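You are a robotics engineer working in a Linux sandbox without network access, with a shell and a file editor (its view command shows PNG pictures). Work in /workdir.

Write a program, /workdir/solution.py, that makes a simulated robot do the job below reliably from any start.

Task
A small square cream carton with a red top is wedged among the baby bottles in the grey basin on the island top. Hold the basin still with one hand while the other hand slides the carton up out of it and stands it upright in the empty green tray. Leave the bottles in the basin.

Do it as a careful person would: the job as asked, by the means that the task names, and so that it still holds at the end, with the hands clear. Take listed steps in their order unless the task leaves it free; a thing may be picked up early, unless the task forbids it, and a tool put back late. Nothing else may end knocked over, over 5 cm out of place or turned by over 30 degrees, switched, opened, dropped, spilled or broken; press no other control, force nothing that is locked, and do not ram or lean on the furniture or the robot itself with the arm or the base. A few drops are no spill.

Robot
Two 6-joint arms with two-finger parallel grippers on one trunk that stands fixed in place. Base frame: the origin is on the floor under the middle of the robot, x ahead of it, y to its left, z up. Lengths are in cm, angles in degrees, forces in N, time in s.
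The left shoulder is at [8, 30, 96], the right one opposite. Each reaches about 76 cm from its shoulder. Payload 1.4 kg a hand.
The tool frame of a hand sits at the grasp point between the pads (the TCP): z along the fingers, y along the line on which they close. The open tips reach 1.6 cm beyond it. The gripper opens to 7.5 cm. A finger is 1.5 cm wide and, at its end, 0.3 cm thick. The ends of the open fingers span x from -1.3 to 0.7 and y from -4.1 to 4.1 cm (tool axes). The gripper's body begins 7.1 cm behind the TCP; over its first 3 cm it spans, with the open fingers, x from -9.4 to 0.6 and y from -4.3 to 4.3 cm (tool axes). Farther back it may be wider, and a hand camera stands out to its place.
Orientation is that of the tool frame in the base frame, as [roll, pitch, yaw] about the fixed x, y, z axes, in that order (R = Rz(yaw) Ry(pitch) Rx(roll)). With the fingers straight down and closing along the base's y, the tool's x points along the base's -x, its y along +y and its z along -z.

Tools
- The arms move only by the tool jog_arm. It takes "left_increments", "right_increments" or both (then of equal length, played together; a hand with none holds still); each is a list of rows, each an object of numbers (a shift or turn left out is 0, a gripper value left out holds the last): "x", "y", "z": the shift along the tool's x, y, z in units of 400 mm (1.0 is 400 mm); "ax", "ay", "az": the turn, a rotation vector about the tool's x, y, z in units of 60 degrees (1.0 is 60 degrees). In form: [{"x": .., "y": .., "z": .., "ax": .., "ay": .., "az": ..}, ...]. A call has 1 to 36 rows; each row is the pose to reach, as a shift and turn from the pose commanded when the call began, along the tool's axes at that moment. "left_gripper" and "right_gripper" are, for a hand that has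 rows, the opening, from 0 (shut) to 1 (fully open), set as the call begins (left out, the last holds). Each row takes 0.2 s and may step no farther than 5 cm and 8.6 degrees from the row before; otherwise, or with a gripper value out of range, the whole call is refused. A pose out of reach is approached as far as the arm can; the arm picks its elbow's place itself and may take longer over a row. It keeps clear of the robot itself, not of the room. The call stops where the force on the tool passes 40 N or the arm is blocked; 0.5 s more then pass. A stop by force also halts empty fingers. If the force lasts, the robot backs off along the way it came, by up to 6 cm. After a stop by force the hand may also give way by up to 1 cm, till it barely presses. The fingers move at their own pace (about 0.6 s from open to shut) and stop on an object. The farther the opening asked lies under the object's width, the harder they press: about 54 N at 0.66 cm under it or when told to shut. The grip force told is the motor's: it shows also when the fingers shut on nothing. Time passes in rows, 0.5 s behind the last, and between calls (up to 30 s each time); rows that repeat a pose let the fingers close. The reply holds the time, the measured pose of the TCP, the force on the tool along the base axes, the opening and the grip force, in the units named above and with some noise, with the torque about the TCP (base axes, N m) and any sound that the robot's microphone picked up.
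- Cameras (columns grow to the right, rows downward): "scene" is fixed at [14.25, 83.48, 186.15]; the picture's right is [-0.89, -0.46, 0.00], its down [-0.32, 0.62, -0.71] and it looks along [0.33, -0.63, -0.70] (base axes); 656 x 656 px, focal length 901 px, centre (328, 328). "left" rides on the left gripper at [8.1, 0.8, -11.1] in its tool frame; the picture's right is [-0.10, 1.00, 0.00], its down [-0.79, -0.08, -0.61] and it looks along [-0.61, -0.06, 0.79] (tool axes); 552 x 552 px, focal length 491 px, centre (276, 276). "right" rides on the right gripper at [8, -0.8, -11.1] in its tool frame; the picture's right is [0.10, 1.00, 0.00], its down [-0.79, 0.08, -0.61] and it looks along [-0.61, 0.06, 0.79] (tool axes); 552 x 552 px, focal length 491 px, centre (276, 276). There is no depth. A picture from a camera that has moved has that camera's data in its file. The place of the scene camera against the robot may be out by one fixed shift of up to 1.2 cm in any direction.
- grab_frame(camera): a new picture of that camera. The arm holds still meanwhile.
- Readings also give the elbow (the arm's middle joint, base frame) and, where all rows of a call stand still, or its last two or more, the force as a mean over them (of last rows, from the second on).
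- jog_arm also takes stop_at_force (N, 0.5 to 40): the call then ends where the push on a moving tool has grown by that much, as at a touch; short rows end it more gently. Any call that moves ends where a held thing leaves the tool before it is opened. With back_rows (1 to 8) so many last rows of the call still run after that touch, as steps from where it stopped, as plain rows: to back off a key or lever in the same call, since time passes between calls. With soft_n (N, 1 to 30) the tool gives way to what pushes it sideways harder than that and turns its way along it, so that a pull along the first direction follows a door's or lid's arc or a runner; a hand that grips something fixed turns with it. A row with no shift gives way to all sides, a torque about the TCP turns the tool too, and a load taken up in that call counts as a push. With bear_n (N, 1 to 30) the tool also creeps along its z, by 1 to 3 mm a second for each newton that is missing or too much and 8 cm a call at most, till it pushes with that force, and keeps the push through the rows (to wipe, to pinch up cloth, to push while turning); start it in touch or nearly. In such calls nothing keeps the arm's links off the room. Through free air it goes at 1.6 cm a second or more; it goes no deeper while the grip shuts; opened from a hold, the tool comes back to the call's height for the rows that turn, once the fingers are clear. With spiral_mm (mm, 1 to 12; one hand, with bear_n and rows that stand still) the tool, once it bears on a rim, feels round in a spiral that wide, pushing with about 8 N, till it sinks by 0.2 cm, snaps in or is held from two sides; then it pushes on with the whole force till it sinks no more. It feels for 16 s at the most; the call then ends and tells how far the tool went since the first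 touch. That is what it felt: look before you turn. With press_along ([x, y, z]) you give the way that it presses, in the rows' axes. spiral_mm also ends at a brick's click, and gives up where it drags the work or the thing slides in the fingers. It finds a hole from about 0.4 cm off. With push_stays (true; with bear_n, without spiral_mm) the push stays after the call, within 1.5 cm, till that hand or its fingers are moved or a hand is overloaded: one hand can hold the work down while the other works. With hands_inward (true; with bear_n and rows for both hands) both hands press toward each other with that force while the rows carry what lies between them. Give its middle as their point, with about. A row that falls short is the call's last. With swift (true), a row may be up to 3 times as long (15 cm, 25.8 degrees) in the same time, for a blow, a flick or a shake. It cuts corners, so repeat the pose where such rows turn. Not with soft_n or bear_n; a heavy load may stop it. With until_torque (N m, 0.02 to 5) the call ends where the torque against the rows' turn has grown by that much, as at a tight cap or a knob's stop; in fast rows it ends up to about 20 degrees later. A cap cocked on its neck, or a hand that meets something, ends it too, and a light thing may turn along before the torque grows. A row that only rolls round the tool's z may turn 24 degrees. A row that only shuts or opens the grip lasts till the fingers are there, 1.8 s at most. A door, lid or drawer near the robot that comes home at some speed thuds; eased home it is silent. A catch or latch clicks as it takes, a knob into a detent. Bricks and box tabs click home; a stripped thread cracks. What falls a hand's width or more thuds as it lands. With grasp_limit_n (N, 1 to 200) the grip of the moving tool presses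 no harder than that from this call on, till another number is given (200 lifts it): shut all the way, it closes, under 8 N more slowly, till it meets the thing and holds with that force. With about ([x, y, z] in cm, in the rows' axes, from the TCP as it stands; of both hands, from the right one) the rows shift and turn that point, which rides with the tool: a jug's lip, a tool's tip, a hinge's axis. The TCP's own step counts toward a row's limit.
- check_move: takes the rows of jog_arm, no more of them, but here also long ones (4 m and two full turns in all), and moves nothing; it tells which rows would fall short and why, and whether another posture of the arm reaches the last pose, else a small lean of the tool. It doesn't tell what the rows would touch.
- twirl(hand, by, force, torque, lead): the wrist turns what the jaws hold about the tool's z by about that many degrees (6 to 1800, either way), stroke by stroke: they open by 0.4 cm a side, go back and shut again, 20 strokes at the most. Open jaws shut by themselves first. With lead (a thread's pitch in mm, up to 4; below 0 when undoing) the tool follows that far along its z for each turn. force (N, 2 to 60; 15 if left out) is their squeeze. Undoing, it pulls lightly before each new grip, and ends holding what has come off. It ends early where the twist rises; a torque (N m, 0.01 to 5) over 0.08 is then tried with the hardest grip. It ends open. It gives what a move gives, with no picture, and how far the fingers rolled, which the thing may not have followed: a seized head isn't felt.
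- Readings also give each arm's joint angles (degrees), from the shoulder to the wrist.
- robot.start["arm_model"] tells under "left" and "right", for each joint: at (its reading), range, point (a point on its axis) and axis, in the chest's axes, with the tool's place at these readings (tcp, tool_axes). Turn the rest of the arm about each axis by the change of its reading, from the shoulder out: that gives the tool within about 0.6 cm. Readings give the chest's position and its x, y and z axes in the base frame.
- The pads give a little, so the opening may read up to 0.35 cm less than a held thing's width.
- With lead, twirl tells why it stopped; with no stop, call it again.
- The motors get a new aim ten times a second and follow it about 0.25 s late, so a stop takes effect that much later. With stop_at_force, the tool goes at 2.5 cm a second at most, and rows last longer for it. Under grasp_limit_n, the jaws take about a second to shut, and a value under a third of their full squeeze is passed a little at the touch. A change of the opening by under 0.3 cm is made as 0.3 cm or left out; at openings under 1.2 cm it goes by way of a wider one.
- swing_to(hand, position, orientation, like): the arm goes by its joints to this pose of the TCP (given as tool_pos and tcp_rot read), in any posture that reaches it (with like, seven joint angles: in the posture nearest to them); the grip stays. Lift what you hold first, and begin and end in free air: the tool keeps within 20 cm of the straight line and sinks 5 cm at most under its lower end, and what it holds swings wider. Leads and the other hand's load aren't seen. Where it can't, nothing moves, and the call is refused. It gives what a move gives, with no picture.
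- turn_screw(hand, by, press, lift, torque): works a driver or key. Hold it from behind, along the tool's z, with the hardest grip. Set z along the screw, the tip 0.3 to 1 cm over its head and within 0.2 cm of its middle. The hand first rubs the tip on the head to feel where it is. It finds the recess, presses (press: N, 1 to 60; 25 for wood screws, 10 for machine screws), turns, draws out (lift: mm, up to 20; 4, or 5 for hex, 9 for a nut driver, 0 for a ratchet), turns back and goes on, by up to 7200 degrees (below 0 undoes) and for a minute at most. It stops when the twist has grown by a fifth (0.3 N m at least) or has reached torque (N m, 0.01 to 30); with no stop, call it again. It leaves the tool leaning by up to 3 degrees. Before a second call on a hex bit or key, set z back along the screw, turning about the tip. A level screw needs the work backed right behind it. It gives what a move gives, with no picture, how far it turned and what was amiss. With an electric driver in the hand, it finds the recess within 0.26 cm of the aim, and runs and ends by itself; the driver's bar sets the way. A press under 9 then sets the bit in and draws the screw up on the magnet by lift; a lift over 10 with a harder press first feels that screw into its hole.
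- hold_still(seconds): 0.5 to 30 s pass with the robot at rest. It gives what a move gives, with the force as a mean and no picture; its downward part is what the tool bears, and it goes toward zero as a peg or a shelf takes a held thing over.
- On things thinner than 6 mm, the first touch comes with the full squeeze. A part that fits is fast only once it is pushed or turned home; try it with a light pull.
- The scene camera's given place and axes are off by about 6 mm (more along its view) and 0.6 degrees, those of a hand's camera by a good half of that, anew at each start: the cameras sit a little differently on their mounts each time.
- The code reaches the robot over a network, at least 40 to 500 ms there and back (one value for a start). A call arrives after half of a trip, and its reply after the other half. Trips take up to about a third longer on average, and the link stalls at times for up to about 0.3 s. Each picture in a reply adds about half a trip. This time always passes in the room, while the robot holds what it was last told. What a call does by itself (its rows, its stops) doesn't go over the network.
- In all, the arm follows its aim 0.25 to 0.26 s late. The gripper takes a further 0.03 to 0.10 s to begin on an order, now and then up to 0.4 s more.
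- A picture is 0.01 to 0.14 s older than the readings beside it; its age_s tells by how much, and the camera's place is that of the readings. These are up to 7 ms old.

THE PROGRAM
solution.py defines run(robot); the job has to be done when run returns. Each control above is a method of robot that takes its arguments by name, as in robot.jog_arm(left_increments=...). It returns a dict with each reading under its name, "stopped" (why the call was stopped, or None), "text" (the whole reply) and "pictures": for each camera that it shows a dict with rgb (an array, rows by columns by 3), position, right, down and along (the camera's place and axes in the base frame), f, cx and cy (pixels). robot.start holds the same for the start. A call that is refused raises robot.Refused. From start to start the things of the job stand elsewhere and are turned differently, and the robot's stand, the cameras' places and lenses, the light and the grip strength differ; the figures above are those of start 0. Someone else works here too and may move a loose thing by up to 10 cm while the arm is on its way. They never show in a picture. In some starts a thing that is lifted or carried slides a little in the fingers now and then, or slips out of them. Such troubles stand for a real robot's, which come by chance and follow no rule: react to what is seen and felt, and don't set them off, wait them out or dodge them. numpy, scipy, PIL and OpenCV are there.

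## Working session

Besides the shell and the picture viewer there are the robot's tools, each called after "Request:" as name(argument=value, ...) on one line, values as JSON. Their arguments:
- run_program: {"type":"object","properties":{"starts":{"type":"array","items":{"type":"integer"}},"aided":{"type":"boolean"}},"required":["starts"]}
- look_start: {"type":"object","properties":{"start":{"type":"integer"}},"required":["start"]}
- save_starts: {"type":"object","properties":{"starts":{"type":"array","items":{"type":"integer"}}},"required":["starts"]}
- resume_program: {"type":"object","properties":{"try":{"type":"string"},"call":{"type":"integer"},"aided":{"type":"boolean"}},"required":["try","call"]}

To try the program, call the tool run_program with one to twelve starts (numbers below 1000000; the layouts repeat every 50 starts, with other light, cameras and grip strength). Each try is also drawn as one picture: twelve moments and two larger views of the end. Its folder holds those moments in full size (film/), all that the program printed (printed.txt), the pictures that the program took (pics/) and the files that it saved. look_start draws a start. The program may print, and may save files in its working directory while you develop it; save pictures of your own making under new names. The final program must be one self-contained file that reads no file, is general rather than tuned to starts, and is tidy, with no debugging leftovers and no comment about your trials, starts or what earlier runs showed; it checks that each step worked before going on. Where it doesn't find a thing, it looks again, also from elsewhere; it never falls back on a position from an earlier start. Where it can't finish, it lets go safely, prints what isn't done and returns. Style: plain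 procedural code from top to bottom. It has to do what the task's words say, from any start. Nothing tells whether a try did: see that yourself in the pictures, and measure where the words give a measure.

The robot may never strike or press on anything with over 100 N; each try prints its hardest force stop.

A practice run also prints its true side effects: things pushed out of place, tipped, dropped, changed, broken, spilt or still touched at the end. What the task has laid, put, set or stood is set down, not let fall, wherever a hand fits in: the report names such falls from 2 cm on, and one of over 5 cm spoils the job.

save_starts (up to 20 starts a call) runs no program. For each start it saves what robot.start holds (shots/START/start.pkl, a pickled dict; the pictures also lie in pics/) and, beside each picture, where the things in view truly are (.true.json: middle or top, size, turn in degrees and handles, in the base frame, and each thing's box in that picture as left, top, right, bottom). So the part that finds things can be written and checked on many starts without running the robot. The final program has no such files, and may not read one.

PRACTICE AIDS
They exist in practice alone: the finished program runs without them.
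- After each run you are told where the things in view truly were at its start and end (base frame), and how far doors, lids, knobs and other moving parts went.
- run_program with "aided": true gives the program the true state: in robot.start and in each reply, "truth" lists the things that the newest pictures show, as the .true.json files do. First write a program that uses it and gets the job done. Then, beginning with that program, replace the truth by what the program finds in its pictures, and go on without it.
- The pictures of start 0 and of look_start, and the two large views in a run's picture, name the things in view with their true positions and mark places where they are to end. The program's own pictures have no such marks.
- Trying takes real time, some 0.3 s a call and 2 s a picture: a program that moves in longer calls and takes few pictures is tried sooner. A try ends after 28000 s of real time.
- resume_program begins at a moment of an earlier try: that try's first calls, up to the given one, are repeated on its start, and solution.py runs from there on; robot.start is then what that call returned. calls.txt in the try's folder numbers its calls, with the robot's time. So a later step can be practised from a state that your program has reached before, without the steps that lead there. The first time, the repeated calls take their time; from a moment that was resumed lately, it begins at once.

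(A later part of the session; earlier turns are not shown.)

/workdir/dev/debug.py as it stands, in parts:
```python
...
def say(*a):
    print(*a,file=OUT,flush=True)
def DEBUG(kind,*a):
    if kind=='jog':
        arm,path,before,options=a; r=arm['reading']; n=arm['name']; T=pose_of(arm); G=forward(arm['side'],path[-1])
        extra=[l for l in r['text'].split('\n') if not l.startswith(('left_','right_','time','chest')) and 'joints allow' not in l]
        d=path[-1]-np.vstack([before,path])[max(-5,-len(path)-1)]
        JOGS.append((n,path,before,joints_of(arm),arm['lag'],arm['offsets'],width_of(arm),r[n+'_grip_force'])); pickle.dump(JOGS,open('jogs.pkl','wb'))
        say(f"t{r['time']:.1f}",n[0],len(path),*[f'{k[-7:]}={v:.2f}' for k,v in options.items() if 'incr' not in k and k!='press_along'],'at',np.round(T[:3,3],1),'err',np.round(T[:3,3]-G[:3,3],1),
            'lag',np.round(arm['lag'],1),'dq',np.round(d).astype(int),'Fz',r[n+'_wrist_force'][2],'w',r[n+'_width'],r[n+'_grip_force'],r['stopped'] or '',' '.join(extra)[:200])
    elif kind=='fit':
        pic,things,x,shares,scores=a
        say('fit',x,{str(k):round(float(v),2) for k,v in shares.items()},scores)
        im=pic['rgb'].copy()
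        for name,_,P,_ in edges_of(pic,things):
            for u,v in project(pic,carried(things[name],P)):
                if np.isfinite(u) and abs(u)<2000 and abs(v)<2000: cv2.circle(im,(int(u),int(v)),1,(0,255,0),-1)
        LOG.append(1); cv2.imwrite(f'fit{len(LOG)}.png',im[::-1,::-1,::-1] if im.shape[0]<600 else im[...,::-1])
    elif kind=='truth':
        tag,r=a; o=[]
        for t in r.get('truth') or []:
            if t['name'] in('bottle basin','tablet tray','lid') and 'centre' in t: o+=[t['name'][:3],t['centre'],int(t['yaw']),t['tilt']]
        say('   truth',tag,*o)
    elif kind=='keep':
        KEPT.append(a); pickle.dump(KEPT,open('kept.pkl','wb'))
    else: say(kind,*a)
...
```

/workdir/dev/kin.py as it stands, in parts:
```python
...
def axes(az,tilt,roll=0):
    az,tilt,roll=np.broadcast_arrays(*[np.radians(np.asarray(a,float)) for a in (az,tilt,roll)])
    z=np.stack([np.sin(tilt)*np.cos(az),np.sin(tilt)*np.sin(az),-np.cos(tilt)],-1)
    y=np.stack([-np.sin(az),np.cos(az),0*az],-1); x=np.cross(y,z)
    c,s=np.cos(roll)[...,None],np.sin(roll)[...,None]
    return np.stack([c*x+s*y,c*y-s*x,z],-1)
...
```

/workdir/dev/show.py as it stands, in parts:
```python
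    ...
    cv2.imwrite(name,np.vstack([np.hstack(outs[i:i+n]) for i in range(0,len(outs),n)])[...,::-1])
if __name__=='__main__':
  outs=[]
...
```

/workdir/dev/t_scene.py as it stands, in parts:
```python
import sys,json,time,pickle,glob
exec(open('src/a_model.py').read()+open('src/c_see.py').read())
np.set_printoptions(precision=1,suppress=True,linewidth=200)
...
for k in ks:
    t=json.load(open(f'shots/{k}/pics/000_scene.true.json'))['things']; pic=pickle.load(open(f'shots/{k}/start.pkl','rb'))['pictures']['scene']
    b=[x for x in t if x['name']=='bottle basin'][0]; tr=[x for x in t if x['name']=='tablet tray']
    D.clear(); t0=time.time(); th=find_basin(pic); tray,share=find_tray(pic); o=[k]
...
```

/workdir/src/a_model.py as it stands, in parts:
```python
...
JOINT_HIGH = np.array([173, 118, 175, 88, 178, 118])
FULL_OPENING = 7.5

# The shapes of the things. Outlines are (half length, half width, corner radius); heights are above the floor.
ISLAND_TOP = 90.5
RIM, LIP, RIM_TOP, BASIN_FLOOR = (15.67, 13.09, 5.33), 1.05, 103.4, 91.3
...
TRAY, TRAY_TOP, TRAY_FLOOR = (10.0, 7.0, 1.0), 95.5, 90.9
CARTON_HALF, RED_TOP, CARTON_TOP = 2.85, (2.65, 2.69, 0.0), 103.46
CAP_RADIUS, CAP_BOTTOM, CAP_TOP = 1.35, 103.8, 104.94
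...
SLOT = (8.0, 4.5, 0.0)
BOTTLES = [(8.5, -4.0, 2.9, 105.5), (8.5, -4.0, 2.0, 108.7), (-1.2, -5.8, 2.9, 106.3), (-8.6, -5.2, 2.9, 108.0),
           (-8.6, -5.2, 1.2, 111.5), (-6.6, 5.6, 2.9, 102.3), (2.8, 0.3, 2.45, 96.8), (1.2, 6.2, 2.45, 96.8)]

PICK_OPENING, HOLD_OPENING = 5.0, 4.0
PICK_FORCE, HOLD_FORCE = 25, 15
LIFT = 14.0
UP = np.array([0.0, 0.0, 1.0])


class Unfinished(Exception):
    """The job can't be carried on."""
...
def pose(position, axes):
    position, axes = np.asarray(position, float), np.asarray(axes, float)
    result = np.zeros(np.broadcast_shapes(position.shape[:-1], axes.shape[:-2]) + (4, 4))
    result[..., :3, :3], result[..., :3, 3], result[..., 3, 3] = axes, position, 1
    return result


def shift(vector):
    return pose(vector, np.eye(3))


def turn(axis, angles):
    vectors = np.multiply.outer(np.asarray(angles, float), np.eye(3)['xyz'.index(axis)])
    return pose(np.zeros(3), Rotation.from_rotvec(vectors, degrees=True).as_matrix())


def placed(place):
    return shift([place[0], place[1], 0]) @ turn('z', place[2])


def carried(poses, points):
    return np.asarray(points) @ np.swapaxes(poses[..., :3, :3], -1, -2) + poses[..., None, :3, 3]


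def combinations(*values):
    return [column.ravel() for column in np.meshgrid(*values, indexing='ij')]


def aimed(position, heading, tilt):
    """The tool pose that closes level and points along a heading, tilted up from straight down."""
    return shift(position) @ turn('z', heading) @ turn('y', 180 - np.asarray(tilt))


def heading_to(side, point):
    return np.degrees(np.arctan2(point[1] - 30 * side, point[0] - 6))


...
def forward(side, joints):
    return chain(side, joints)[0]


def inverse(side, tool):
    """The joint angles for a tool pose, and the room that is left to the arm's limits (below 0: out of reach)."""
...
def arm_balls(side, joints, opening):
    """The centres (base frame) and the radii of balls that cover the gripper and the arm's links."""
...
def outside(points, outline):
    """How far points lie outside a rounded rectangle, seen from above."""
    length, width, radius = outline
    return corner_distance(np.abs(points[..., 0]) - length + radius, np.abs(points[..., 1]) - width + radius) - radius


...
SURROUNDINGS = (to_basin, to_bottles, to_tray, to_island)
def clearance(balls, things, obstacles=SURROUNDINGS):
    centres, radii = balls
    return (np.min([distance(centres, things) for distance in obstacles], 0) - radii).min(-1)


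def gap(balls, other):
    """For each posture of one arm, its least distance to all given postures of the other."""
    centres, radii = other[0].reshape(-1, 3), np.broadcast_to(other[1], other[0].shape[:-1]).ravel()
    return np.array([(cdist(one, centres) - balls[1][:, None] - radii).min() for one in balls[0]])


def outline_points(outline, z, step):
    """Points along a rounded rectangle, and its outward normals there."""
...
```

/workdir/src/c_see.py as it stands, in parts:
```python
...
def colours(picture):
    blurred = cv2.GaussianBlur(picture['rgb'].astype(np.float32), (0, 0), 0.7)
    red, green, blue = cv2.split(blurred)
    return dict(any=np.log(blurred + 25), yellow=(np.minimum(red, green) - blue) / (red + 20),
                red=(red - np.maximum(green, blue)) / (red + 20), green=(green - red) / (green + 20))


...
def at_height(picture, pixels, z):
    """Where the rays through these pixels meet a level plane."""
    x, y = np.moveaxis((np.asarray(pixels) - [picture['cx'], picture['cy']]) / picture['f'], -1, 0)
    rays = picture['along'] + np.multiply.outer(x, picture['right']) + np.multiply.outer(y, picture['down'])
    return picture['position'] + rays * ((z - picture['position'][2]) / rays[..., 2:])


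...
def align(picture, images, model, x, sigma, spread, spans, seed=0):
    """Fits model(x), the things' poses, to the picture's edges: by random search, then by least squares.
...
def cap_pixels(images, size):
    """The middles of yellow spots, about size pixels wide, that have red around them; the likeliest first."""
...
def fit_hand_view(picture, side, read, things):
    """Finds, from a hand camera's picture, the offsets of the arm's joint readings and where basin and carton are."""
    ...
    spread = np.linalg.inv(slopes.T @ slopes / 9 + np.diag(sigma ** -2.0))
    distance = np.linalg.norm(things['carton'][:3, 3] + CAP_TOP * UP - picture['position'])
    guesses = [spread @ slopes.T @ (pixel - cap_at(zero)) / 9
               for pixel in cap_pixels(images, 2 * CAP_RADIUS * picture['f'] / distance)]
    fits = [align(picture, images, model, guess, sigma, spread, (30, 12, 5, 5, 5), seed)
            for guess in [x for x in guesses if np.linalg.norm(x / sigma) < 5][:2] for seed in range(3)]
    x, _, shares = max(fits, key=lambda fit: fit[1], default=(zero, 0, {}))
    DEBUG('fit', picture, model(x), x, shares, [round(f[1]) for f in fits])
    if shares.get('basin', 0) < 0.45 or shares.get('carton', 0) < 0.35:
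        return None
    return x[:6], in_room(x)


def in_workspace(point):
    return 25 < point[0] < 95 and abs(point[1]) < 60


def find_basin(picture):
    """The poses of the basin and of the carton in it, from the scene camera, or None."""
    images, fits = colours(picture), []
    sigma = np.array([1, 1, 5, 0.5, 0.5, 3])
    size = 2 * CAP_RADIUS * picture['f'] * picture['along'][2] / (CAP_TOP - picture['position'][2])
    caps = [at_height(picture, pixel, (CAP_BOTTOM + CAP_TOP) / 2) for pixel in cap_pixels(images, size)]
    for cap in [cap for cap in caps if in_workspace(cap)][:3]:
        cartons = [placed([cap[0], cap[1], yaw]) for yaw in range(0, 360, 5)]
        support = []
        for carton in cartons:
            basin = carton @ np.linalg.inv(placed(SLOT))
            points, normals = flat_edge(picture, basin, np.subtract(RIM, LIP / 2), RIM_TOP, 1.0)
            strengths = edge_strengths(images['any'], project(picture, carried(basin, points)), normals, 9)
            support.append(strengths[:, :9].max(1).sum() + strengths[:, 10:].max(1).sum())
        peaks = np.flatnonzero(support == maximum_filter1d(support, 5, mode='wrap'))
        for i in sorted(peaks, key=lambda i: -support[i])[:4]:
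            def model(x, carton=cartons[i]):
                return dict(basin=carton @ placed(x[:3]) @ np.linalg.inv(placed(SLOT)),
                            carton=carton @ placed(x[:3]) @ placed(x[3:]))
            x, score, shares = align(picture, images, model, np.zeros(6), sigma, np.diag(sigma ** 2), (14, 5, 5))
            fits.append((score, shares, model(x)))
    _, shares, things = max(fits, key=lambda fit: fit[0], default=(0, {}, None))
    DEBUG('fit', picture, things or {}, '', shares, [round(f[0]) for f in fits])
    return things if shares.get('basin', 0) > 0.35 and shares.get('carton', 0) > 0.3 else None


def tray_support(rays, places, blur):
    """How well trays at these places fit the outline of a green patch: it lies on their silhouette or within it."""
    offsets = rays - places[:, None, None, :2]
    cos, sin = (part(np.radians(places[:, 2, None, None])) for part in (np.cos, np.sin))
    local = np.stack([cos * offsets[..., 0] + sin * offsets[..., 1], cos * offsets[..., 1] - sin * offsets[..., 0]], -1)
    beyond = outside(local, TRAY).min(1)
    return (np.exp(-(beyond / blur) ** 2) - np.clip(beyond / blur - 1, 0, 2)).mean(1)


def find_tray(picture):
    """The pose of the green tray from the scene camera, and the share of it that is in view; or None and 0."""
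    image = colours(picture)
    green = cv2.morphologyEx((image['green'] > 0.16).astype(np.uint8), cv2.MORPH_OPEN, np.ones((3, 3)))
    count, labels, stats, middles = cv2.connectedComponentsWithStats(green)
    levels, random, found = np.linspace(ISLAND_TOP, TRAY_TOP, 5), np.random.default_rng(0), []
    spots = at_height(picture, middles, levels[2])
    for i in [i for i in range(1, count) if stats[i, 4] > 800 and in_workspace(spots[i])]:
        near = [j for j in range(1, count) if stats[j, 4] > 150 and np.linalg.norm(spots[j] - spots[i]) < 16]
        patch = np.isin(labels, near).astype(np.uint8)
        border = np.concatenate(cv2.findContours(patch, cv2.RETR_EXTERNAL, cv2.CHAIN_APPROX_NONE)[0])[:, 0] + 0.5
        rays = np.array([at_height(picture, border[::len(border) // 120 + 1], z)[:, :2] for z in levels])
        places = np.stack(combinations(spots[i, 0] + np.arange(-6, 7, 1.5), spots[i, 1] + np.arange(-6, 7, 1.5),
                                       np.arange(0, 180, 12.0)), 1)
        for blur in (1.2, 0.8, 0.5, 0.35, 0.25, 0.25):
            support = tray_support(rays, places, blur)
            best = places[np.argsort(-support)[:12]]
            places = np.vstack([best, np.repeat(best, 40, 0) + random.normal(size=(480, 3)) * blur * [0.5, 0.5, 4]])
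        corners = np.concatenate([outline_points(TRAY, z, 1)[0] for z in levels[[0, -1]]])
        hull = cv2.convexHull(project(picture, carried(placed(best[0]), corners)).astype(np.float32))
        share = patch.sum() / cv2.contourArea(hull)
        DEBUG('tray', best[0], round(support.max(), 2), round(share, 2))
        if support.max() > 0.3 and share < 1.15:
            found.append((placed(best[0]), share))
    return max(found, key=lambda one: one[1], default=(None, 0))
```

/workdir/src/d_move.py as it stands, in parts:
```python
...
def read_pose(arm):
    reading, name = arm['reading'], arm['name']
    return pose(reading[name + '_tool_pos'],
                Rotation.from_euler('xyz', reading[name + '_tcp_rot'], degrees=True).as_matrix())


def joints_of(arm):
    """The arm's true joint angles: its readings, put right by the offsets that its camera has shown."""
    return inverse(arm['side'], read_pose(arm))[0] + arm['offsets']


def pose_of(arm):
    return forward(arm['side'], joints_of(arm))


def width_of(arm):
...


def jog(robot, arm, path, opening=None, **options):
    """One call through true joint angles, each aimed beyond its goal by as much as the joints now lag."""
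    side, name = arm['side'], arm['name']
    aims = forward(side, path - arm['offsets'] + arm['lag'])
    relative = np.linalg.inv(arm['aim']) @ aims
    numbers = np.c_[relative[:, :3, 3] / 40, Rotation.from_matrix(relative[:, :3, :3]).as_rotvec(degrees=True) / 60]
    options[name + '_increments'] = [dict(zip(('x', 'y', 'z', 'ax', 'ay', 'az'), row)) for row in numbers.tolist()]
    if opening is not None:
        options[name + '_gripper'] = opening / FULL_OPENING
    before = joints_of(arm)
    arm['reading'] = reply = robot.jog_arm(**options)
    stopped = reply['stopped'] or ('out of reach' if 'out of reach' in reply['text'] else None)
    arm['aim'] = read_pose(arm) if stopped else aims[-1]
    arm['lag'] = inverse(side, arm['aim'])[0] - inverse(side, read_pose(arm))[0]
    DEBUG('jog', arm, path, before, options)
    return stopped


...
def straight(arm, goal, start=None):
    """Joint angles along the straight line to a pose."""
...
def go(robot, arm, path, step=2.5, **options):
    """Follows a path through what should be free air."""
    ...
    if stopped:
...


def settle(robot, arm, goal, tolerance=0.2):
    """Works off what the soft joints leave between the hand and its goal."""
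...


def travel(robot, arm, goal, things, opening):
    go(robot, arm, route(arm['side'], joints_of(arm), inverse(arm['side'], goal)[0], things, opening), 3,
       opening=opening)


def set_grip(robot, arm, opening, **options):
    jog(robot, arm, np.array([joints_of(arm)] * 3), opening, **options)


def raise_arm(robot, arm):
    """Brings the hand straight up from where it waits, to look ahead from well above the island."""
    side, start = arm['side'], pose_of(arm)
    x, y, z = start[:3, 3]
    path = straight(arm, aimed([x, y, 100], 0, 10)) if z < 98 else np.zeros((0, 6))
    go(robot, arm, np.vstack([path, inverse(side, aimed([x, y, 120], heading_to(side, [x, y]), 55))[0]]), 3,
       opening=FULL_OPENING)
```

```bash
cd /workdir/runs; for k in 10 1 3; do echo == $k; grep -E "truth|fit|grip |limit|hold" 006_start$k/trace.txt | cut -c1-190 | uniq | head -14; done; grep -A5 "limit_n=25" 006_start10/trace.txt | cut -c1-190
```

```text
== 10
   truth up bot [42.9, 17.2, 97.1] -135 0 tab [60.7, -12.0, 93.0] -50 0 lid [40.4, 8.3, 104.4] 135 0
   truth view bot [42.9, 17.2, 97.1] -135 0 lid [40.4, 8.3, 104.4] 135 0 tab [60.7, -12.0, 93.0] -50 0
fit [ 0.   -0.    0.33  0.13 -0.94  1.09  0.02  0.02  0.01  0.4   0.75  0.85  0.03 -0.32 -0.82] {'basin': 0.87, 'carton': 0.73} [107, 107, 107, 36, 35, 36]
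hold -0.495 [ 25.72  14.1  102.61]
t24.3 l 3 limit_n=15.00 gripper=0.00 at [ 25.4  14.4 102.5] err [-0.2  0.  -0.1] lag [ 0.1 -0.1  0.2 -0.5  0.2 -0.5] dq [0 0 0 0 0 0] Fz 1.2 w 2.69 11.2  
   truth view bot [43.2, 17.2, 97.1] -135 0 lid [40.6, 8.3, 104.4] 135 0 tab [60.7, -12.0, 93.0] -50 0
fit [ 0.24  0.11  0.18 -0.18  0.98 -1.92  0.    0.01  0.02  0.31  0.84  0.5  -0.   -0.11 -0.  ] {'basin': 0.59, 'carton': 0.86} [122, 123, 122, 39, 38, 40]
grip [ 40.72   7.52 104.49] 77.50000000000001
   truth touch bot [43.2, 17.2, 97.1] -135 0 lid [40.6, 8.3, 104.4] 135 0 tab [60.7, -12.0, 93.0] -50 0
t49.0 r 3 limit_n=25.00 gripper=0.00 at [ 40.8   7.6 104.2] err [-0.   0.1  0. ] lag [-0.   1.   0.3  1.1  0.2 -0. ] dq [0 0 0 0 0 0] Fz 1.8 w 2.65 23.9  
   truth lifted bot [43.5, 16.5, 97.1] -138 0 lid [40.3, 6.7, 119.3] 133 0 tab [60.7, -12.0, 93.0] -50 0
   truth tray bot [43.5, 16.5, 97.1] -138 0 lid [40.3, 6.7, 119.3] 133 0 tab [60.7, -12.0, 93.0] -50 0
   truth low bot [43.5, 16.5, 97.1] -138 0 lid [60.8, -11.4, 105.9] 104 1 tab [60.7, -12.0, 93.0] -50 0
   truth down bot [43.5, 16.4, 97.1] -138 0 lid [60.8, -11.4, 104.0] 104 1 tab [60.7, -12.0, 93.0] -50 0
== 1
   truth up bot [47.8, -12.0, 97.1] 0 0 lid [55.8, -7.5, 104.4] -90 0
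   truth view bot [47.8, -12.0, 97.1] 0 0 lid [55.8, -7.5, 104.4] -90 0 tab [70.6, 14.7, 93.0] 103 0
fit [ 0.24  0.11 -0.02 -2.65  1.4  -2.11  0.05  0.02  0.04  0.19 -0.77  0.16 -0.12  0.07 -0.83] {'basin': 0.84, 'carton': 0.75} [76, 76, 76, 23, 23, 23]
hold -0.39499999999999996 [ 32.9   -8.53 102.46]
t25.5 r 3 limit_n=15.00 gripper=0.00 at [ 33.3  -8.5 102.5] err [0.5 0.  0.1] lag [-0.1 -0.2  0.1  0.8 -0.7  0.2] dq [0 0 0 0 0 0] Fz 0.6 w 1.19 9.8  
   truth view bot [47.3, -12.0, 97.1] 0 0 lid [55.4, -7.4, 104.4] -90 0 tab [70.6, 14.7, 93.0] 103 0
fit [-0.09  0.11  0.39  2.23 -0.22  0.51 -0.04  0.02 -0.02 -1.25 -0.25  1.58  0.13 -0.1  -0.27] {'basin': 0.81, 'carton': 0.87} [113, 113, 113, 21, 20, 20]
grip [ 54.49  -7.53 104.49] 77.50000000000001
   truth touch bot [47.3, -12.0, 97.1] 0 0 lid [55.4, -7.4, 104.4] -90 0 tab [70.6, 14.7, 93.0] 103 0
t53.2 l 3 limit_n=25.00 gripper=0.00 at [ 54.5  -7.8 104.4] err [-0.  -0.1  0.1] lag [-0.   1.1  0.8  0.9  0.  -0.2] dq [0 0 0 0 0 0] Fz 2.9 w 2.64 23.6  
   truth lifted bot [47.3, -12.0, 97.1] 0 0 lid [55.7, -6.6, 118.5] -89 1 tab [70.6, 14.7, 93.0] 103 0
   truth lifted bot [47.3, -12.0, 97.1] 0 0 lid [55.7, -6.6, 118.4] -89 1 tab [70.6, 14.7, 93.0] 103 0
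   truth tray bot [47.3, -12.0, 97.1] 0 0 lid [55.7, -6.6, 118.4] -89 1 tab [70.6, 14.7, 93.0] 103 0
   truth low bot [47.3, -12.0, 97.1] 0 0 lid [71.3, 14.6, 105.6] -46 2 tab [70.6, 14.7, 93.0] 103 0
== 3
   truth up bot [51.8, -12.0, 97.1] 0 0 lid [59.8, -7.5, 104.4] -90 0
   truth view bot [51.8, -12.0, 97.1] 0 0 lid [59.8, -7.5, 104.4] -90 0 tab [62.0, 16.4, 93.0] 2 0
fit [ 0.21  0.38  0.58 -3.02  1.42  0.09  0.1   0.02  0.06  0.76 -0.92  0.88 -0.36  0.21 -1.05] {'carton': 0.82, 'basin': 0.77} [85, 89, 85, 22, 20, 21]
hold -0.39499999999999996 [ 37.46  -4.25 102.46]
t21.5 r 3 limit_n=15.00 gripper=0.00 at [ 37.7  -4.2 102.5] err [ 0.2 -0.   0.2] lag [ 0.3 -0.3 -0.2  0.5 -0.1  0.3] dq [0 0 0 0 0 0] Fz 0.6 w 1.3 13.4  
   truth view bot [51.7, -12.0, 97.1] 0 0 lid [59.7, -7.5, 104.4] -90 0 tab [62.0, 16.4, 93.0] 2 0
fit [-0.38  0.19  0.35  1.53 -1.14  7.24 -0.03  0.02 -0.   -1.67 -0.01  0.68  0.16  0.09 -0.53] {'carton': 0.85, 'basin': 0.96} [113, 113, 113, 32, 31, 32]
grip [ 58.17  -7.23 104.49] 77.50000000000001
   truth touch bot [51.6, -12.0, 97.1] 0 0 lid [59.7, -7.5, 104.4] -90 0 tab [62.0, 16.4, 93.0] 2 0
t46.1 l 3 limit_n=25.00 gripper=0.00 at [ 58.4  -7.4 104.7] err [-0. -0.  0.] lag [ 0.1  1.   1.1  2.4  0.6 -0.4] dq [0 0 0 0 0 0] Fz 2.8 w 2.65 25.3  
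   truth lifted bot [51.6, -12.0, 97.1] 0 0 lid [57.2, -5.9, 120.1] -90 4 tab [62.0, 16.4, 93.0] 2 0
   truth tray bot [51.6, -12.0, 97.1] 0 0 lid [57.2, -5.9, 120.1] -90 4 tab [62.0, 16.4, 93.0] 2 0
   truth low bot [51.6, -12.0, 97.1] 0 0 lid [62.6, 16.4, 105.7] -51 1 tab [62.0, 16.4, 93.0] 2 0
   truth down bot [51.6, -12.0, 97.1] 0 0 lid [62.9, 16.7, 104.1] -50 3 tab [62.0, 16.4, 93.0] 2 0
t49.0 r 3 limit_n=25.00 gripper=0.00 at [ 40.8   7.6 104.2] err [-0.   0.1  0. ] lag [-0.   1.   0.3  1.1  0.2 -0. ] dq [0 0 0 0 0 0] Fz 1.8 w 2.65 23.9  
t51.1 r 6 at [ 40.5   6.8 104.4] err [-0.2  0.3 -2.1] lag [-0.4 -0.7 -0.7  1.3  0.3 -0.2] dq [-1 -2 -2  5 -1  0] Fz -3.2 w 2.65 23.4  
t53.3 r 7 at [ 40.3   6.2 106.3] err [-0.5 -0.4 -3.2] lag [-0.3 -2.1 -1.4 -2.4  0.8 -0.7] dq [ 0 -1 -4  5  0  0] Fz -6.1 w 2.65 23.7  
t56.1 r 10 at [ 40.8   6.  114.4] err [ 0.1 -0.5 -0.1] lag [ 0.  -1.7 -1.4 -3.5  0.3 -0.2] dq [ 0  0 -5  5  0  0] Fz -5.6 w 2.65 23.3  
t58.3 r 7 at [ 40.6   5.9 119.3] err [-0.1 -0.6  0.9] lag [ 0.2 -0.5 -1.4 -3.8  0.1  0.1] dq [ 0  1 -5  4  0  0] Fz -6.3 w 2.65 23.9  
   truth lifted bot [43.5, 16.5, 97.1] -138 0 lid [40.3, 6.7, 119.3] 133 0 tab [60.7, -12.0, 93.0] -50 0
```

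```bash
cd /workdir; python - <<'E'
s=open('src/a_model.py').read()
s=s.replace("""(2.8, 0.3, 2.45, 96.8), (1.2, 6.2, 2.45, 96.8)]""","""(2.8, 0.3, 2.45, 94.3), (2.8, 0.3, 1.3, 96.8),
           (1.2, 6.2, 2.45, 94.3), (1.2, 6.2, 1.3, 96.8)]""")
s=s.replace("PICK_OPENING, HOLD_OPENING = 5.0, 4.0","PICK_OPENING, TOUCH_OPENING, HOLD_OPENING = 5.5, 3.9, 4.0")
s=s.replace("LIFT = 14.0\n","LIFT = 14.0\nLOAD_SAG = np.array([0, -1.5, -1.2, -3.7, 0, 0])    # how far the carton's weight bends the soft joints\n")
open('src/a_model.py','w').write(s)
s=open('src/c_see.py').read()
s=s.replace("shares.get('basin', 0) > 0.35 and shares.get('carton', 0) > 0.3","shares.get('basin', 0) > 0.28 and shares.get('carton', 0) > 0.3")
s=s.replace("if shares.get('basin', 0) < 0.45 or","if shares.get('basin', 0) < 0.38 or")
s=s.replace("    levels, random, found =","    levels, random, found =")
open('src/c_see.py','w').write(s)
E
cat > src/b_plan.py <<'E'
# ---------------------------------------------------------------- planning

def tilt_of(tool):
    return np.degrees(np.arccos(-tool[2, 2]))


def cap_grips(carton, heading, tilt):
    """Tool poses with the cap between the pads and the fingers' lowest corners on the carton's top."""
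    beyond = np.interp(tilt, [30, 45, 60, 75], [-0.5, 0, 0.5, 1.3])
    level = shift(carton[:3, 3] + CARTON_TOP * UP) @ turn('z', heading) @ shift(np.multiply.outer(beyond, [1, 0, 0]))
    return level @ turn('y', 180 - tilt) @ shift([-0.7, 0, -1.6])


def above(tool, height):
    """The tool raised, and drawn back a little so that the arm needs no more reach for it."""
    return shift(height * UP - 0.45 * height * tool[..., :3, 2] * [1, 1, 0]) @ tool


def plan_set_down(side, things, height, tilt):
    """The tool pose that stands the carton nearest to the tray's middle within easy reach, and its merit."""
    x, y, swivel = combinations(np.arange(-5, 5.1, 1), np.arange(-2, 2.1, 1), [0, -15, 15, -30, 30])
    spots = np.stack([x, y, 0 * x + height], 1)
    poses = aimed(carried(things['tray'], spots), heading_to(side, things['tray'][:3, 3]) + swivel, tilt)
    joints, spare = inverse(side, poses)
    spare = np.minimum(spare, inverse(side, shift(4 * UP) @ poses)[1] + 1)
    room = clearance(arm_balls(side, joints, FULL_OPENING), things)
    merit = (-outside(spots, TRAY) - TRAY[1] - 0.02 * np.hypot(x, y) - 0.005 * np.abs(swivel)
             + 1.5 * np.minimum(spare - 2, 0) + 1.5 * np.minimum(room - 2.5, 0))
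    return poses[merit.argmax()], merit.max()


def plan_pick(side, things, other=None):
    """The grip on the cap with the most room around it from which this arm also reaches the tray, and its merit."""
    tilts = np.arange(30, 86, 5)
    reaches_tray = [plan_set_down(side, things, CAP_TOP - 0.8, tilt)[1] for tilt in tilts]
    swivel, tilt = combinations(np.arange(-60, 61, 2.5), np.arange(30, 86, 2.5))
    grips = cap_grips(things['carton'], heading_to(side, things['carton'][:3, 3]) + swivel, tilt)
    joints, spare = inverse(side, grips)
    balls = arm_balls(side, joints, PICK_OPENING - 0.5)
    room = np.min([clearance(balls, things, (to_bottles, to_tray, to_island)),
                   clearance(balls, things, (to_basin,)) + 0.5,
                   clearance(arm_balls(side, inverse(side, above(grips, 3))[0], PICK_OPENING), things) + 0.5], 0)
    lifted = inverse(side, shift(LIFT * UP) @ grips)[1]
    merit = (2 * np.minimum(room - 2, 0) + 1.5 * np.minimum(spare - 1.5, 0) + 0.1 * np.minimum(lifted - 2, 0)
             + 0.5 * np.interp(tilt, tilts, reaches_tray) - 0.04 * np.abs(tilt - 77.5) - 0.005 * np.abs(swivel))
    best = np.argsort(-merit)[:100]
    merit = merit[best] + (0 if other is None else 0.5 * np.minimum(gap((balls[0][best], balls[1]), other) - 4, 0))
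    return grips[best[merit.argmax()]], merit.max()


def carton_in_hand(grip, carton):
    """Points on the held carton's sides, in the tool's axes."""
    sides = [outline_points((CARTON_HALF, CARTON_HALF, 0.8), z, 1.2)[0]
             for z in np.linspace(BASIN_FLOOR, CARTON_TOP, 7)]
    return carried(np.linalg.inv(grip) @ carton, np.concatenate(sides))


def plan_lift(side, things, start, load):
    """Joint angles that raise the load (points in the tool's axes), drawing it in where the arm's reach runs out."""
    steps = np.stack(combinations(np.linspace(-1, 1, 5), np.linspace(-1, 1, 5), [-2, 0, 2]), 1)
    path, drift = [start], np.zeros(3)
    for height in np.arange(1, LIFT + 0.1):
        drifts = drift + steps * min(1, height / 3)
        poses = shift(drifts * [1, 1, 0] + height * UP) @ start @ turn('y', -drifts[:, 2])
        joints, spare = inverse(side, poses)
        carton = carried(poses, load), 0
        room = np.min([clearance(carton, things, (to_basin, to_tray)) - 0.7,
                       clearance(carton, things, (to_bottles,)) + max(0, 1.4 - 0.2 * height),
                       clearance(arm_balls(side, joints, 2 * CAP_RADIUS), things)], 0)
        higher = inverse(side, shift(min(3, LIFT - height) * UP) @ poses)[1]
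        cost = (4 * np.minimum(spare - 1.5, 0) ** 2 + 0.3 * np.minimum(higher - 1.5, 0) ** 2
                + 3 * np.minimum(room - 1.8, 0) ** 2
                + (drifts ** 2 + 3 * (drifts - drift) ** 2) @ [0.01, 0.01, 0.003])
        drift = drifts[cost.argmin()]
        path.append(poses[cost.argmin()])
    return inverse(side, np.array(path))[0]


def route(side, start, end, things, opening, load=None):
    """Joint angles from one posture to another, raising the arm on the way as far as the things below demand."""
    t = np.linspace(0, 1, 25)
    arch = np.sin(np.pi * t) ** 0.7
    routes = np.array([start + np.outer(t, end - start) + np.outer(arch, [0, -rise, 0, 0, 0, 0])
                       for rise in np.arange(0, 31, 1.5)])
    flat = routes.reshape(-1, 6)
    room = clearance(arm_balls(side, flat, opening), things, SURROUNDINGS + (to_carton,) * (load is None))
    if load is not None:
        room = np.minimum(room, clearance((carried(forward(side, flat), load), 0), things))
    room = room.reshape(len(routes), -1)
    wanted = np.minimum(4, np.minimum(room[0, 0] + 12 * t, room[0, -1] + 12 * (1 - t)) - 0.3)
    return routes[(np.minimum(room - wanted, 0).min(1) - 0.02 * np.arange(len(routes))).argmax()]


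def plan_carry(side, things, grip):
    """Joint angles for lifting the carton out, for taking it across and for lowering it into the tray."""
    load = carton_in_hand(grip, things['carton'])
    height = grip[2, 3] - things['carton'][2, 3] + TRAY_FLOOR - BASIN_FLOOR
    lift = plan_lift(side, things, grip, load)
    lower = plan_lift(side, things, plan_set_down(side, things, height, tilt_of(grip))[0], load)[::-1]
    return lift, route(side, lift[-1], lower[0], things, 2 * CAP_RADIUS, load), lower


def before_pinch(pinch):
    return shift(3 * UP) @ pinch @ shift(-4 * UP)


def plan_hold(side, things):
    """The pinch on the basin's rim that keeps clear of the bottles and of the other arm at its work."""
    points, normals = outline_points(np.subtract(RIM, LIP / 2), RIM_TOP - 0.25, 1.5)
    at, slant, sweep, flip = combinations(np.arange(len(points)), [5, 15, 25, 35, 45, 55],
                                          np.arange(-60, 61, 10), [90, -90])
    outward = np.degrees(np.arctan2(normals[at, 1], normals[at, 0]))
    pinches = (things['basin'] @ aimed(points[at], outward + 180, slant) @ turn('x', sweep) @ turn('z', flip)
               @ shift(np.multiply.outer(np.interp(slant, [5, 35], [0.8, 0.2]), UP)))
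    joints, spare = inverse(side, pinches)
    spare = np.minimum(spare, inverse(side, before_pinch(pinches))[1] + 0.5)
    on_corner = np.abs(normals[at, :2]).min(1) > 0.01
    merit = 1.5 * np.minimum(spare - 2, 0) - 0.025 * slant - 0.0003 * sweep ** 2 - 0.4 * on_corner
    best = np.argsort(-merit)[:900]
    centres, radii = arm_balls(side, joints[best], HOLD_OPENING)
    tips = np.linalg.norm(centres - pinches[best, None, :3, 3], axis=-1) < 4.2
    room = np.minimum(clearance((centres, radii), things, (to_bottles, to_carton, to_tray, to_island)),
                      clearance((centres, radii - 5 * tips), things, (to_basin,)) + 0.7)
    merit = merit[best] + 1.5 * np.minimum(room - 2.5, 0)
    best, merit = best[np.argsort(-merit)[:300]], -np.sort(-merit)[:300]
    lift, across, lower = plan_carry(-side, things, plan_pick(-side, things)[0])
    balls = arm_balls(side, joints[best], LIP)
    merit += np.minimum(gap(balls, arm_balls(-side, lift[::7], PICK_OPENING)) - 5, 0)
    merit += 0.2 * np.clip(gap(balls, arm_balls(-side, np.r_[across[::6], lower[::7]], PICK_OPENING)) - 6, -4, 0)
    return pinches[best[merit.argmax()]]


def plan_view(side, things, target, other, distance, aside=0):
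    """A tool pose from which the hand's camera sees a point from about that distance, turned aside if asked."""
    swivel, tilt, back, up = combinations(np.arange(-30, 31, 10), np.arange(25, 61, 5),
                                          np.arange(0, 27, 2), np.arange(6, 27, 2))
    poses = (shift(target) @ turn('z', heading_to(side, target) + swivel) @ shift(np.stack([-back, 0 * up, up], 1))
             @ turn('y', 180 - tilt))
    sight = carried(np.linalg.inv(poses), [target])[:, 0] - CAMERA
    off_axis = np.degrees(np.arctan2(-sight[:, 0], sight[:, 2]))
    joints, spare = inverse(side, poses)
    merit = (np.minimum(spare - 2, 0) - 0.15 * np.abs(np.linalg.norm(sight, axis=1) - distance)
             - 0.02 * (off_axis - 22) ** 2 - 0.03 * np.abs(tilt - 50) - 0.03 * np.abs(swivel - aside))
    best = np.argsort(-merit)[:500]
    balls = arm_balls(side, joints[best], FULL_OPENING)
    rays = target + np.linspace(0.15, 1, 20)[:, None] * (carried(poses[best], [CAMERA]) - target)
    merit = (merit[best] + np.minimum(clearance(balls, things) - 5, 0) + np.minimum(gap(balls, other) - 6, 0)
             + 0.4 * np.minimum(clearance((rays, 0), things, (to_bottles,)) - 2.5, 0))
    return poses[best[merit.argmax()]]


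E
python - <<'E'
s=open('/workdir/src/a_model.py').read()
s=s.replace("FULL_OPENING = 7.5\n","FULL_OPENING = 7.5\nCAMERA = np.array([8.0, 0.0, -11.1])    # about where a hand's camera rides, in the tool's axes\n")
open('/workdir/src/a_model.py','w').write(s)
E
cat > dev/t_plan.py <<'E'
import sys,json,time
exec(open('src/a_model.py').read()+open('src/b_plan.py').read())
np.set_printoptions(precision=1,suppress=True,linewidth=200)
def truth_things(k):
    t=json.load(open(f'shots/{k}/pics/000_scene.true.json'))['things']
    b=[x for x in t if x['name']=='bottle basin'][0]; tr=[x for x in t if x['name']=='tablet tray'][0]
    B=placed(b['centre'][:2]+[b['yaw']])
    return dict(basin=B,carton=B@placed(SLOT),tray=placed((tr.get('top') or tr['centre'])[:2]+[tr['yaw']]))
def desc(T): z=T[:3,2]; return f"az {np.degrees(np.arctan2(z[1],z[0])):.0f} tilt {np.degrees(np.arccos(-z[2])):.0f}"
def report(k,th):
    t0=time.time()
    P={s:plan_pick(s,th) for s in(1,-1)}; s=max(P,key=lambda s:P[s][1])
    h=plan_hold(-s,th); qh,sph=inverse(-s,h); B=arm_balls(-s,qh[None],LIP)
    grip=plan_pick(s,th,B)[0]; q,sp=inverse(s,grip); load=carton_in_hand(grip,th['carton'])
    ql,rt,qd=plan_carry(s,th,grip); lift,low=forward(s,ql),forward(s,qd)
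    cl=lambda T,o=(to_basin,to_tray):clearance((carried(T,load),0),th,o).min()
    print(k,'L' if s>0 else 'R',f'{P[s][1]:.1f}/{P[-s][1]:.1f}',desc(grip),f'sp {sp:.1f} room {clearance(arm_balls(s,q,5),th):.1f}',
      f'| lift {(lift[-1]-grip)[:2,3]} {desc(lift[-1])[-2:]} sp {inverse(s,lift)[1].min():.1f} cl {cl(lift):.1f} {cl(lift,(to_bottles,)):.1f} | rt {cl(forward(s,rt),SURROUNDINGS):.1f} | dn {(np.linalg.inv(th["tray"])@low[-1])[:2,3]} sp {inverse(s,low)[1].min():.1f} cl {cl(low):.1f}',
      '| hold',(np.linalg.inv(th['basin'])@h)[:2,3],f'sl {np.degrees(np.arcsin(abs(h[2,1]))):.0f} sp {sph:.1f} gap {gap(B,arm_balls(s,ql,5.5))[0]:.1f} {gap(B,arm_balls(s,np.r_[rt,qd],3))[0]:.1f}')
if __name__=='__main__':
  for k in map(int,sys.argv[1:]): report(k,truth_things(k))
E
export OMP_NUM_THREADS=1; time python dev/t_plan.py 0 14 33 1 3 5 12 19 23 31 4 13 30 2 6 10 22 29
```

```text
0 L -0.1/-8.6 az 0 tilt 78 sp 12.2 room 1.7 | lift [ 0.2 -0.7] 78 sp 3.9 cl 2.2 0.6 | rt 3.5 | dn [-1.  0.] sp 1.6 cl 3.6 | hold [ 9.4 12.5] sl 55 sp 2.7 gap 1.6 -6.8
14 L -0.2/-2.7 az 0 tilt 78 sp 10.8 room 1.7 | lift [ 0.2 -0.7] 78 sp 2.6 cl 2.2 0.6 | rt 3.5 | dn [-3.  0.] sp 1.4 cl 2.6 | hold [ 7.8 12.5] sl 55 sp 2.4 gap 2.1 -5.1
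33 L -0.1/-2.1 az -1 tilt 78 sp 10.6 room 1.7 | lift [ 0.2 -0.7] 78 sp 2.5 cl 2.2 0.6 | rt 3.5 | dn [-0.  0.] sp 1.5 cl 3.7 | hold [ 7.8 12.5] sl 55 sp 2.7 gap 2.2 -5.7
1 L -0.2/-9.6 az -54 tilt 78 sp 8.9 room 1.5 | lift [-0.2  0.7] 78 sp 1.7 cl 2.2 0.6 | rt 3.5 | dn [-0.  0.] sp 1.5 cl 3.1 | hold [-15.1   4.3] sl 5 sp 6.5 gap 8.4 11.3
3 L -0.5/-3.6 az -55 tilt 78 sp 5.7 room 1.5 | lift [-2.7  1.2] 79 sp 1.6 cl 2.2 0.6 | rt 3.7 | dn [-1.  0.] sp 6.5 cl 3.0 | hold [-15.1   4.3] sl 5 sp 5.8 gap 8.2 9.1
5 L -3.1/-7.8 az -27 tilt 75 sp 8.0 room 0.6 | lift [-0.5  0.8] 76 sp 1.5 cl 2.1 0.5 | rt 3.1 | dn [3. 0.] sp 1.6 cl 2.5 | hold [  6.6 -12.4] sl 15 sp 6.3 gap 6.4 11.4
12 L -1.8/-9.1 az -52 tilt 78 sp 1.2 room 1.2 | lift [-5.2  2.5] 84 sp 1.2 cl 2.2 0.5 | rt 3.7 | dn [-0.  0.] sp 1.6 cl 3.7 | hold [-15.    4.1] sl 15 sp 5.9 gap 6.7 8.1
19 L -0.9/-7.1 az -55 tilt 75 sp 2.5 room 1.7 | lift [-4.3  2. ] 81 sp 1.5 cl 2.2 0.5 | rt 4.0 | dn [1. 0.] sp 4.9 cl 3.5 | hold [-15.    4.2] sl 15 sp 6.4 gap 7.9 9.7
23 L -1.8/-14.5 az -55 tilt 78 sp 1.0 room 1.5 | lift [-5.2  3.5] 84 sp 1.0 cl 2.2 0.5 | rt 2.9 | dn [0. 0.] sp 1.7 cl 2.4 | hold [-15.    4.1] sl 15 sp 5.9 gap 7.2 8.7
31 L -0.7/-11.4 az -55 tilt 78 sp 2.3 room 1.5 | lift [-4.7  2.5] 82 sp 1.5 cl 2.2 0.5 | rt 3.5 | dn [ 3. -0.] sp 1.5 cl 3.7 | hold [-15.    5.6] sl 15 sp 6.6 gap 6.8 8.7
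4 R -0.1/-0.1 az 41 tilt 75 sp 13.5 room 1.7 | lift [ 0.7 -0.7] 73 sp 4.0 cl 2.2 0.6 | rt 3.7 | dn [0. 0.] sp 7.9 cl 3.1 | hold [  4.5 -12.4] sl 15 sp 4.8 gap 11.4 14.4
13 R -0.1/-0.2 az 41 tilt 75 sp 13.0 room 1.7 | lift [ 0.7 -0.7] 73 sp 3.6 cl 2.2 0.6 | rt 3.7 | dn [1. 0.] sp 8.9 cl 3.7 | hold [  7.7 -12.4] sl 15 sp 7.3 gap 11.7 14.2
30 R -0.1/-0.1 az 41 tilt 75 sp 12.8 room 1.7 | lift [ 0.7 -0.7] 73 sp 3.5 cl 2.2 0.6 | rt 3.7 | dn [-1.  0.] sp 7.4 cl 3.6 | hold [  4.5 -12.4] sl 15 sp 4.8 gap 11.4 14.4
2 R -0.1/-4.2 az 45 tilt 78 sp 14.0 room 1.7 | lift [ 0.5 -0.5] 78 sp 5.7 cl 2.2 0.6 | rt 3.5 | dn [ 0. -0.] sp 5.2 cl 3.7 | hold [  6.3 -12.4] sl 15 sp 3.3 gap 8.7 13.1
6 R -0.5/-7.6 az 46 tilt 78 sp 5.1 room 1.8 | lift [-2. -1.] 82 sp 1.5 cl 2.2 0.6 | rt 2.1 | dn [1. 0.] sp 1.5 cl 3.4 | hold [  9.3 -12.4] sl 15 sp 6.0 gap 8.8 11.9
10 R 0.0/-3.5 az 48 tilt 78 sp 14.7 room 1.8 | lift [ 0.5 -0.5] 78 sp 10.1 cl 2.2 0.6 | rt 3.5 | dn [0. 0.] sp 5.9 cl 3.1 | hold [  6.2 -12.4] sl 15 sp 5.6 gap 9.4 13.6
22 R 0.0/-3.7 az 45 tilt 78 sp 14.7 room 1.7 | lift [ 0.5 -0.5] 78 sp 10.1 cl 2.2 0.6 | rt 3.5 | dn [0. 0.] sp 10.2 cl 3.7 | hold [  6.2 -12.4] sl 15 sp 5.8 gap 9.1 13.4
29 R -0.1/-1.1 az 46 tilt 78 sp 8.9 room 1.7 | lift [ 0.5 -0.5] 78 sp 1.6 cl 2.2 0.6 | rt 3.5 | dn [-2.  0.] sp 8.1 cl 3.1 | hold [  9.3 -12.4] sl 15 sp 6.9 gap 8.8 13.1
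real	0m32.655s
user	0m31.833s
sys	0m0.740s
```

```bash
cd /workdir; python - <<'E'
s=open('src/b_plan.py').read()
s=s.replace("combinations(np.arange(-60, 61, 2.5), np.arange(30, 86, 2.5))","combinations(np.arange(-70, 71, 2.5), np.arange(30, 86, 2.5))")
open('src/b_plan.py','w').write(s)
s=open('src/c_see.py').read()
s=s.replace('''def tray_support(''','''def find_standing_carton(picture, floor):
    """The pose of the carton where it stands upright on a surface at that height, or None."""
    images, fits, sigma = colours(picture), [], np.array([0.7, 0.7, 15, 0.3])
    middle = (CAP_BOTTOM + CAP_TOP) / 2 + floor - BASIN_FLOOR
    far = np.linalg.norm(at_height(picture, [picture['cx'], picture['cy']], middle) - picture['position'])
    for pixel in cap_pixels(images, 2 * CAP_RADIUS * picture['f'] / (far if picture['along'][2] < -0.5 else 25))[:3]:
        cap = at_height(picture, pixel, middle)
        for yaw in (0, 30, 60) * bool(in_workspace(cap)):
            def model(x, carton=shift(cap - (CAP_BOTTOM + CAP_TOP) / 2 * UP) @ turn('z', yaw)):
                return dict(carton=carton @ placed(x) @ shift(x[3] * UP))
            x, score, shares = align(picture, images, model, np.zeros(4), sigma, np.diag(sigma ** 2), (10, 5, 5))
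            fits.append((score, shares, model(x)))
    _, shares, things = max(fits, key=lambda fit: fit[0], default=(0, {}, None))
    DEBUG('fit', picture, things or {}, 'standing', shares, [round(f[0]) for f in fits])
    return things['carton'] if shares.get('carton', 0) > 0.5 else None


def tray_support(''')
open('src/c_see.py','w').write(s)
s=open('src/d_move.py').read()
s=s.replace('''def jog(robot, arm, path, opening=None, **options):
    """One call through true joint angles, each aimed beyond its goal by as much as the joints now lag."""
    side, name = arm['side'], arm['name']
    aims = forward(side, path - arm['offsets'] + arm['lag'])
''','''def jog(robot, arm, path, opening=None, lag=None, **options):
    """One call through true joint angles, aimed beyond them by the joints' present lag, or by one to come."""
    side, name = arm['side'], arm['name']
    lags = arm['lag'] if lag is None else np.linspace(arm['lag'], lag, len(path) + 1)[1:]
    aims = forward(side, path - arm['offsets'] + lags)
''')
s=s[:s.index('def travel(')]+'''def travel(robot, arm, goal, things, opening):
    """Takes the empty hand over the things to a pose."""
    path = route(arm['side'], joints_of(arm), inverse(arm['side'], goal)[0], things, opening)
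    go(robot, arm, path, 3, opening=opening)


def set_grip(robot, arm, opening, **options):
    jog(robot, arm, np.array([joints_of(arm)] * 3), opening, **options)


def raise_arm(robot, arm):
    """Brings the hand straight up from where it starts, to its waiting pose well above the island."""
    x, y, z = pose_of(arm)[:3, 3]
    arm['waiting'] = aimed([x, y, 120], heading_to(arm['side'], [x, y]), 55)
    path = straight(arm, aimed([x, y, 100], 0, 10)) if z < 98 else np.zeros((0, 6))
    go(robot, arm, np.vstack([path, inverse(arm['side'], arm['waiting'])[0]]), 3, opening=FULL_OPENING)


def balls_of(arm):
    return arm_balls(arm['side'], joints_of(arm)[None], width_of(arm))


def picture_from(robot, camera):
    reply = robot.grab_frame(camera=camera)
    DEBUG('shot', camera, reply)
    return reply['pictures'][camera]


def hand_picture(robot, arm):
    """A picture of the hand's camera, with the camera's place put right by the arm's offsets."""
    picture, correction = dict(picture_from(robot, arm['name'])), pose_of(arm) @ np.linalg.inv(read_pose(arm))
    picture['position'] = carried(correction, [picture['position']])[0]
    for axis in ('right', 'down', 'along'):
        picture[axis] = correction[:3, :3] @ picture[axis]
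    return picture


'''
open('src/d_move.py','w').write(s)
s=open('dev/debug.py').read()
s=s.replace("""    elif kind=='keep':""","""    elif kind=='shot':
        cam,r=a
        if r.get('truth'): DEBUG('truth',cam,r)
        else: say('   shot',cam)
    elif kind=='keep':""")
open('dev/debug.py','w').write(s)
E
cat > src/e_job.py <<'E'
# ---------------------------------------------------------------- the job

def look_at_basin(robot, arm, other, things, distance):
    """Looks at the basin from close by, which also shows the arm's offsets. Returns the things as this arm sees them."""
    for aside in (0, 20, -20):
        cap = things['carton'][:3, 3] + CAP_TOP * UP
        travel(robot, arm, plan_view(arm['side'], things, cap, balls_of(other), distance, aside), things, FULL_OPENING)
        fit = fit_hand_view(picture_from(robot, arm['name']), arm['side'], read_pose(arm), things)
        if fit:
            arm['offsets'], seen = fit
            return dict(seen, tray=shift((seen['carton'] - things['carton'])[:3, 3]) @ things['tray'])
    raise Unfinished(f"the {arm['name']} hand's camera didn't find the basin")


def look_at_tray(robot, arm, other, things):
    middle = things['tray'][:3, 3] + TRAY_FLOOR * UP
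    travel(robot, arm, plan_view(arm['side'], things, middle, balls_of(other), 32), things, FULL_OPENING)
    tray, share = find_tray(hand_picture(robot, arm))
    DEBUG('tray was', things['tray'][:2, 3])
    return tray if share > 0.6 else things['tray']


def hold_basin(robot, arm, things):
    pinch = plan_hold(arm['side'], things)
    travel(robot, arm, before_pinch(pinch), things, HOLD_OPENING)
    settle(robot, arm, before_pinch(pinch), 0.4)
    go(robot, arm, straight(arm, pinch), 1.2)
    settle(robot, arm, pinch, 0.3)
    set_grip(robot, arm, 0, grasp_limit_n=HOLD_FORCE)
    if not 0.2 < width_of(arm) < 3.2:
        raise Unfinished("the basin's rim wasn't caught")


def release_basin(robot, arm, things):
    set_grip(robot, arm, HOLD_OPENING)
    go(robot, arm, straight(arm, before_pinch(pose_of(arm))), 1.5)
    travel(robot, arm, arm['waiting'], things, HOLD_OPENING)


def holds_cap(arm):
    return abs(width_of(arm) - 2 * CAP_RADIUS) < 0.45


def grip_cap(robot, arm, other, things):
    side = arm['side']
    grip = plan_pick(side, things, balls_of(other))[0]
    DEBUG('grip', grip[:3, 3], tilt_of(grip))
    travel(robot, arm, above(grip, 3.5), things, PICK_OPENING)
    settle(robot, arm, above(grip, 3.5), 0.4)
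    go(robot, arm, straight(arm, above(grip, 0.8)), 0.8)
    settle(robot, arm, above(grip, 0.8), 0.25)
    set_grip(robot, arm, TOUCH_OPENING)
    for depth in (0.4, 1.0, 1.6):
        go(robot, arm, inverse(side, shift(-depth * UP) @ grip)[0], 0.5)
        if depth > 0.5 and pose_of(arm)[2, 3] > grip[2, 3] - depth + 0.45:
            break
    set_grip(robot, arm, 0, grasp_limit_n=PICK_FORCE)
    if not holds_cap(arm):
        raise Unfinished("the carton's cap wasn't caught")


def run(robot):
    arms = {side: dict(name=name, side=side, reading=robot.start, offsets=np.zeros(6), lag=np.zeros(6))
            for side, name in ((1, 'left'), (-1, 'right'))}
    picture = robot.start['pictures']['scene']
    scene = dict(find_basin(picture), tray=find_tray(picture)[0])
    for arm in arms.values():
        arm['aim'] = read_pose(arm)
        raise_arm(robot, arm)
    side = max(arms, key=lambda side: plan_pick(side, scene)[1] + 0.02 * side * scene['tray'][1, 3])
    picker, holder = arms[side], arms[-side]
    things = look_at_basin(robot, picker, holder, scene, 22)
    things['tray'] = look_at_tray(robot, picker, holder, things)
    travel(robot, picker, picker['waiting'], things, FULL_OPENING)
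    picture_from(robot, 'scene')
    beside = look_at_basin(robot, holder, picker, scene, 26)
    hold_basin(robot, holder, beside)
    things = dict(look_at_basin(robot, picker, holder, things, 20), tray=things['tray'])
    grip_cap(robot, picker, holder, things)
    picture_from(robot, 'scene')
    lift, across, lower = plan_carry(side, things, pose_of(picker))
    jog(robot, picker, np.linspace(lift[0], lift[1], 6), lag=LOAD_SAG)
    go(robot, picker, lift[2:], 1.5, rows_a_call=7)
    picture_from(robot, 'scene'); picture_from(robot, picker['name'])
    holding = gap(balls_of(holder), arm_balls(side, np.r_[across[::3], lower[::3]], PICK_OPENING))[0] > 3
    if not holding:
        release_basin(robot, holder, beside)
    go(robot, picker, np.r_[across, lower[:7]], 2, rows_a_call=14)
    picture_from(robot, 'scene'); picture_from(robot, picker['name'])
    go(robot, picker, lower[7:-1], 1.2)
    down = forward(side, lower[-1])
    settle(robot, picker, shift(UP) @ down, 0.4)
    goal = inverse(side, shift(-0.3 * UP) @ down)[0]
    jog(robot, picker, np.linspace(joints_of(picker), goal, 4))
    jog(robot, picker, np.array([goal] * 8), lag=np.zeros(6))
    picture_from(robot, 'scene')
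    set_grip(robot, picker, FULL_OPENING)
    go(robot, picker, straight(picker, shift(3 * UP) @ pose_of(picker) @ shift(-6 * UP)), 1.5)
    things['carton'] = shift(down[:3, 3] * [1, 1, 0])
    travel(robot, picker, picker['waiting'], things, FULL_OPENING)
    if holding:
        release_basin(robot, holder, beside)
    picture = picture_from(robot, 'scene')
    carton, tray = find_standing_carton(picture, TRAY_FLOOR), find_tray(picture)[0]
    DEBUG('end', None if carton is None or tray is None else (np.linalg.inv(tray) @ carton)[:3, 3])
E
cat > dev/build.sh <<'E'
cd /workdir; cat src/a_model.py src/b_plan.py src/c_see.py src/d_move.py dev/debug.py src/e_job.py > solution.py; python -c "exec(open('solution.py').read())"; rm -f trace.txt
E
sh dev/build.sh; export OMP_NUM_THREADS=1; python dev/t_plan.py 5
```

```text
5 L -3.1/-7.8 az -27 tilt 75 sp 8.0 room 0.6 | lift [-0.5  0.8] 76 sp 1.5 cl 2.1 0.5 | rt 3.1 | dn [3. 0.] sp 1.6 cl 2.5 | hold [  6.6 -12.4] sl 15 sp 6.3 gap 6.4 11.4
```

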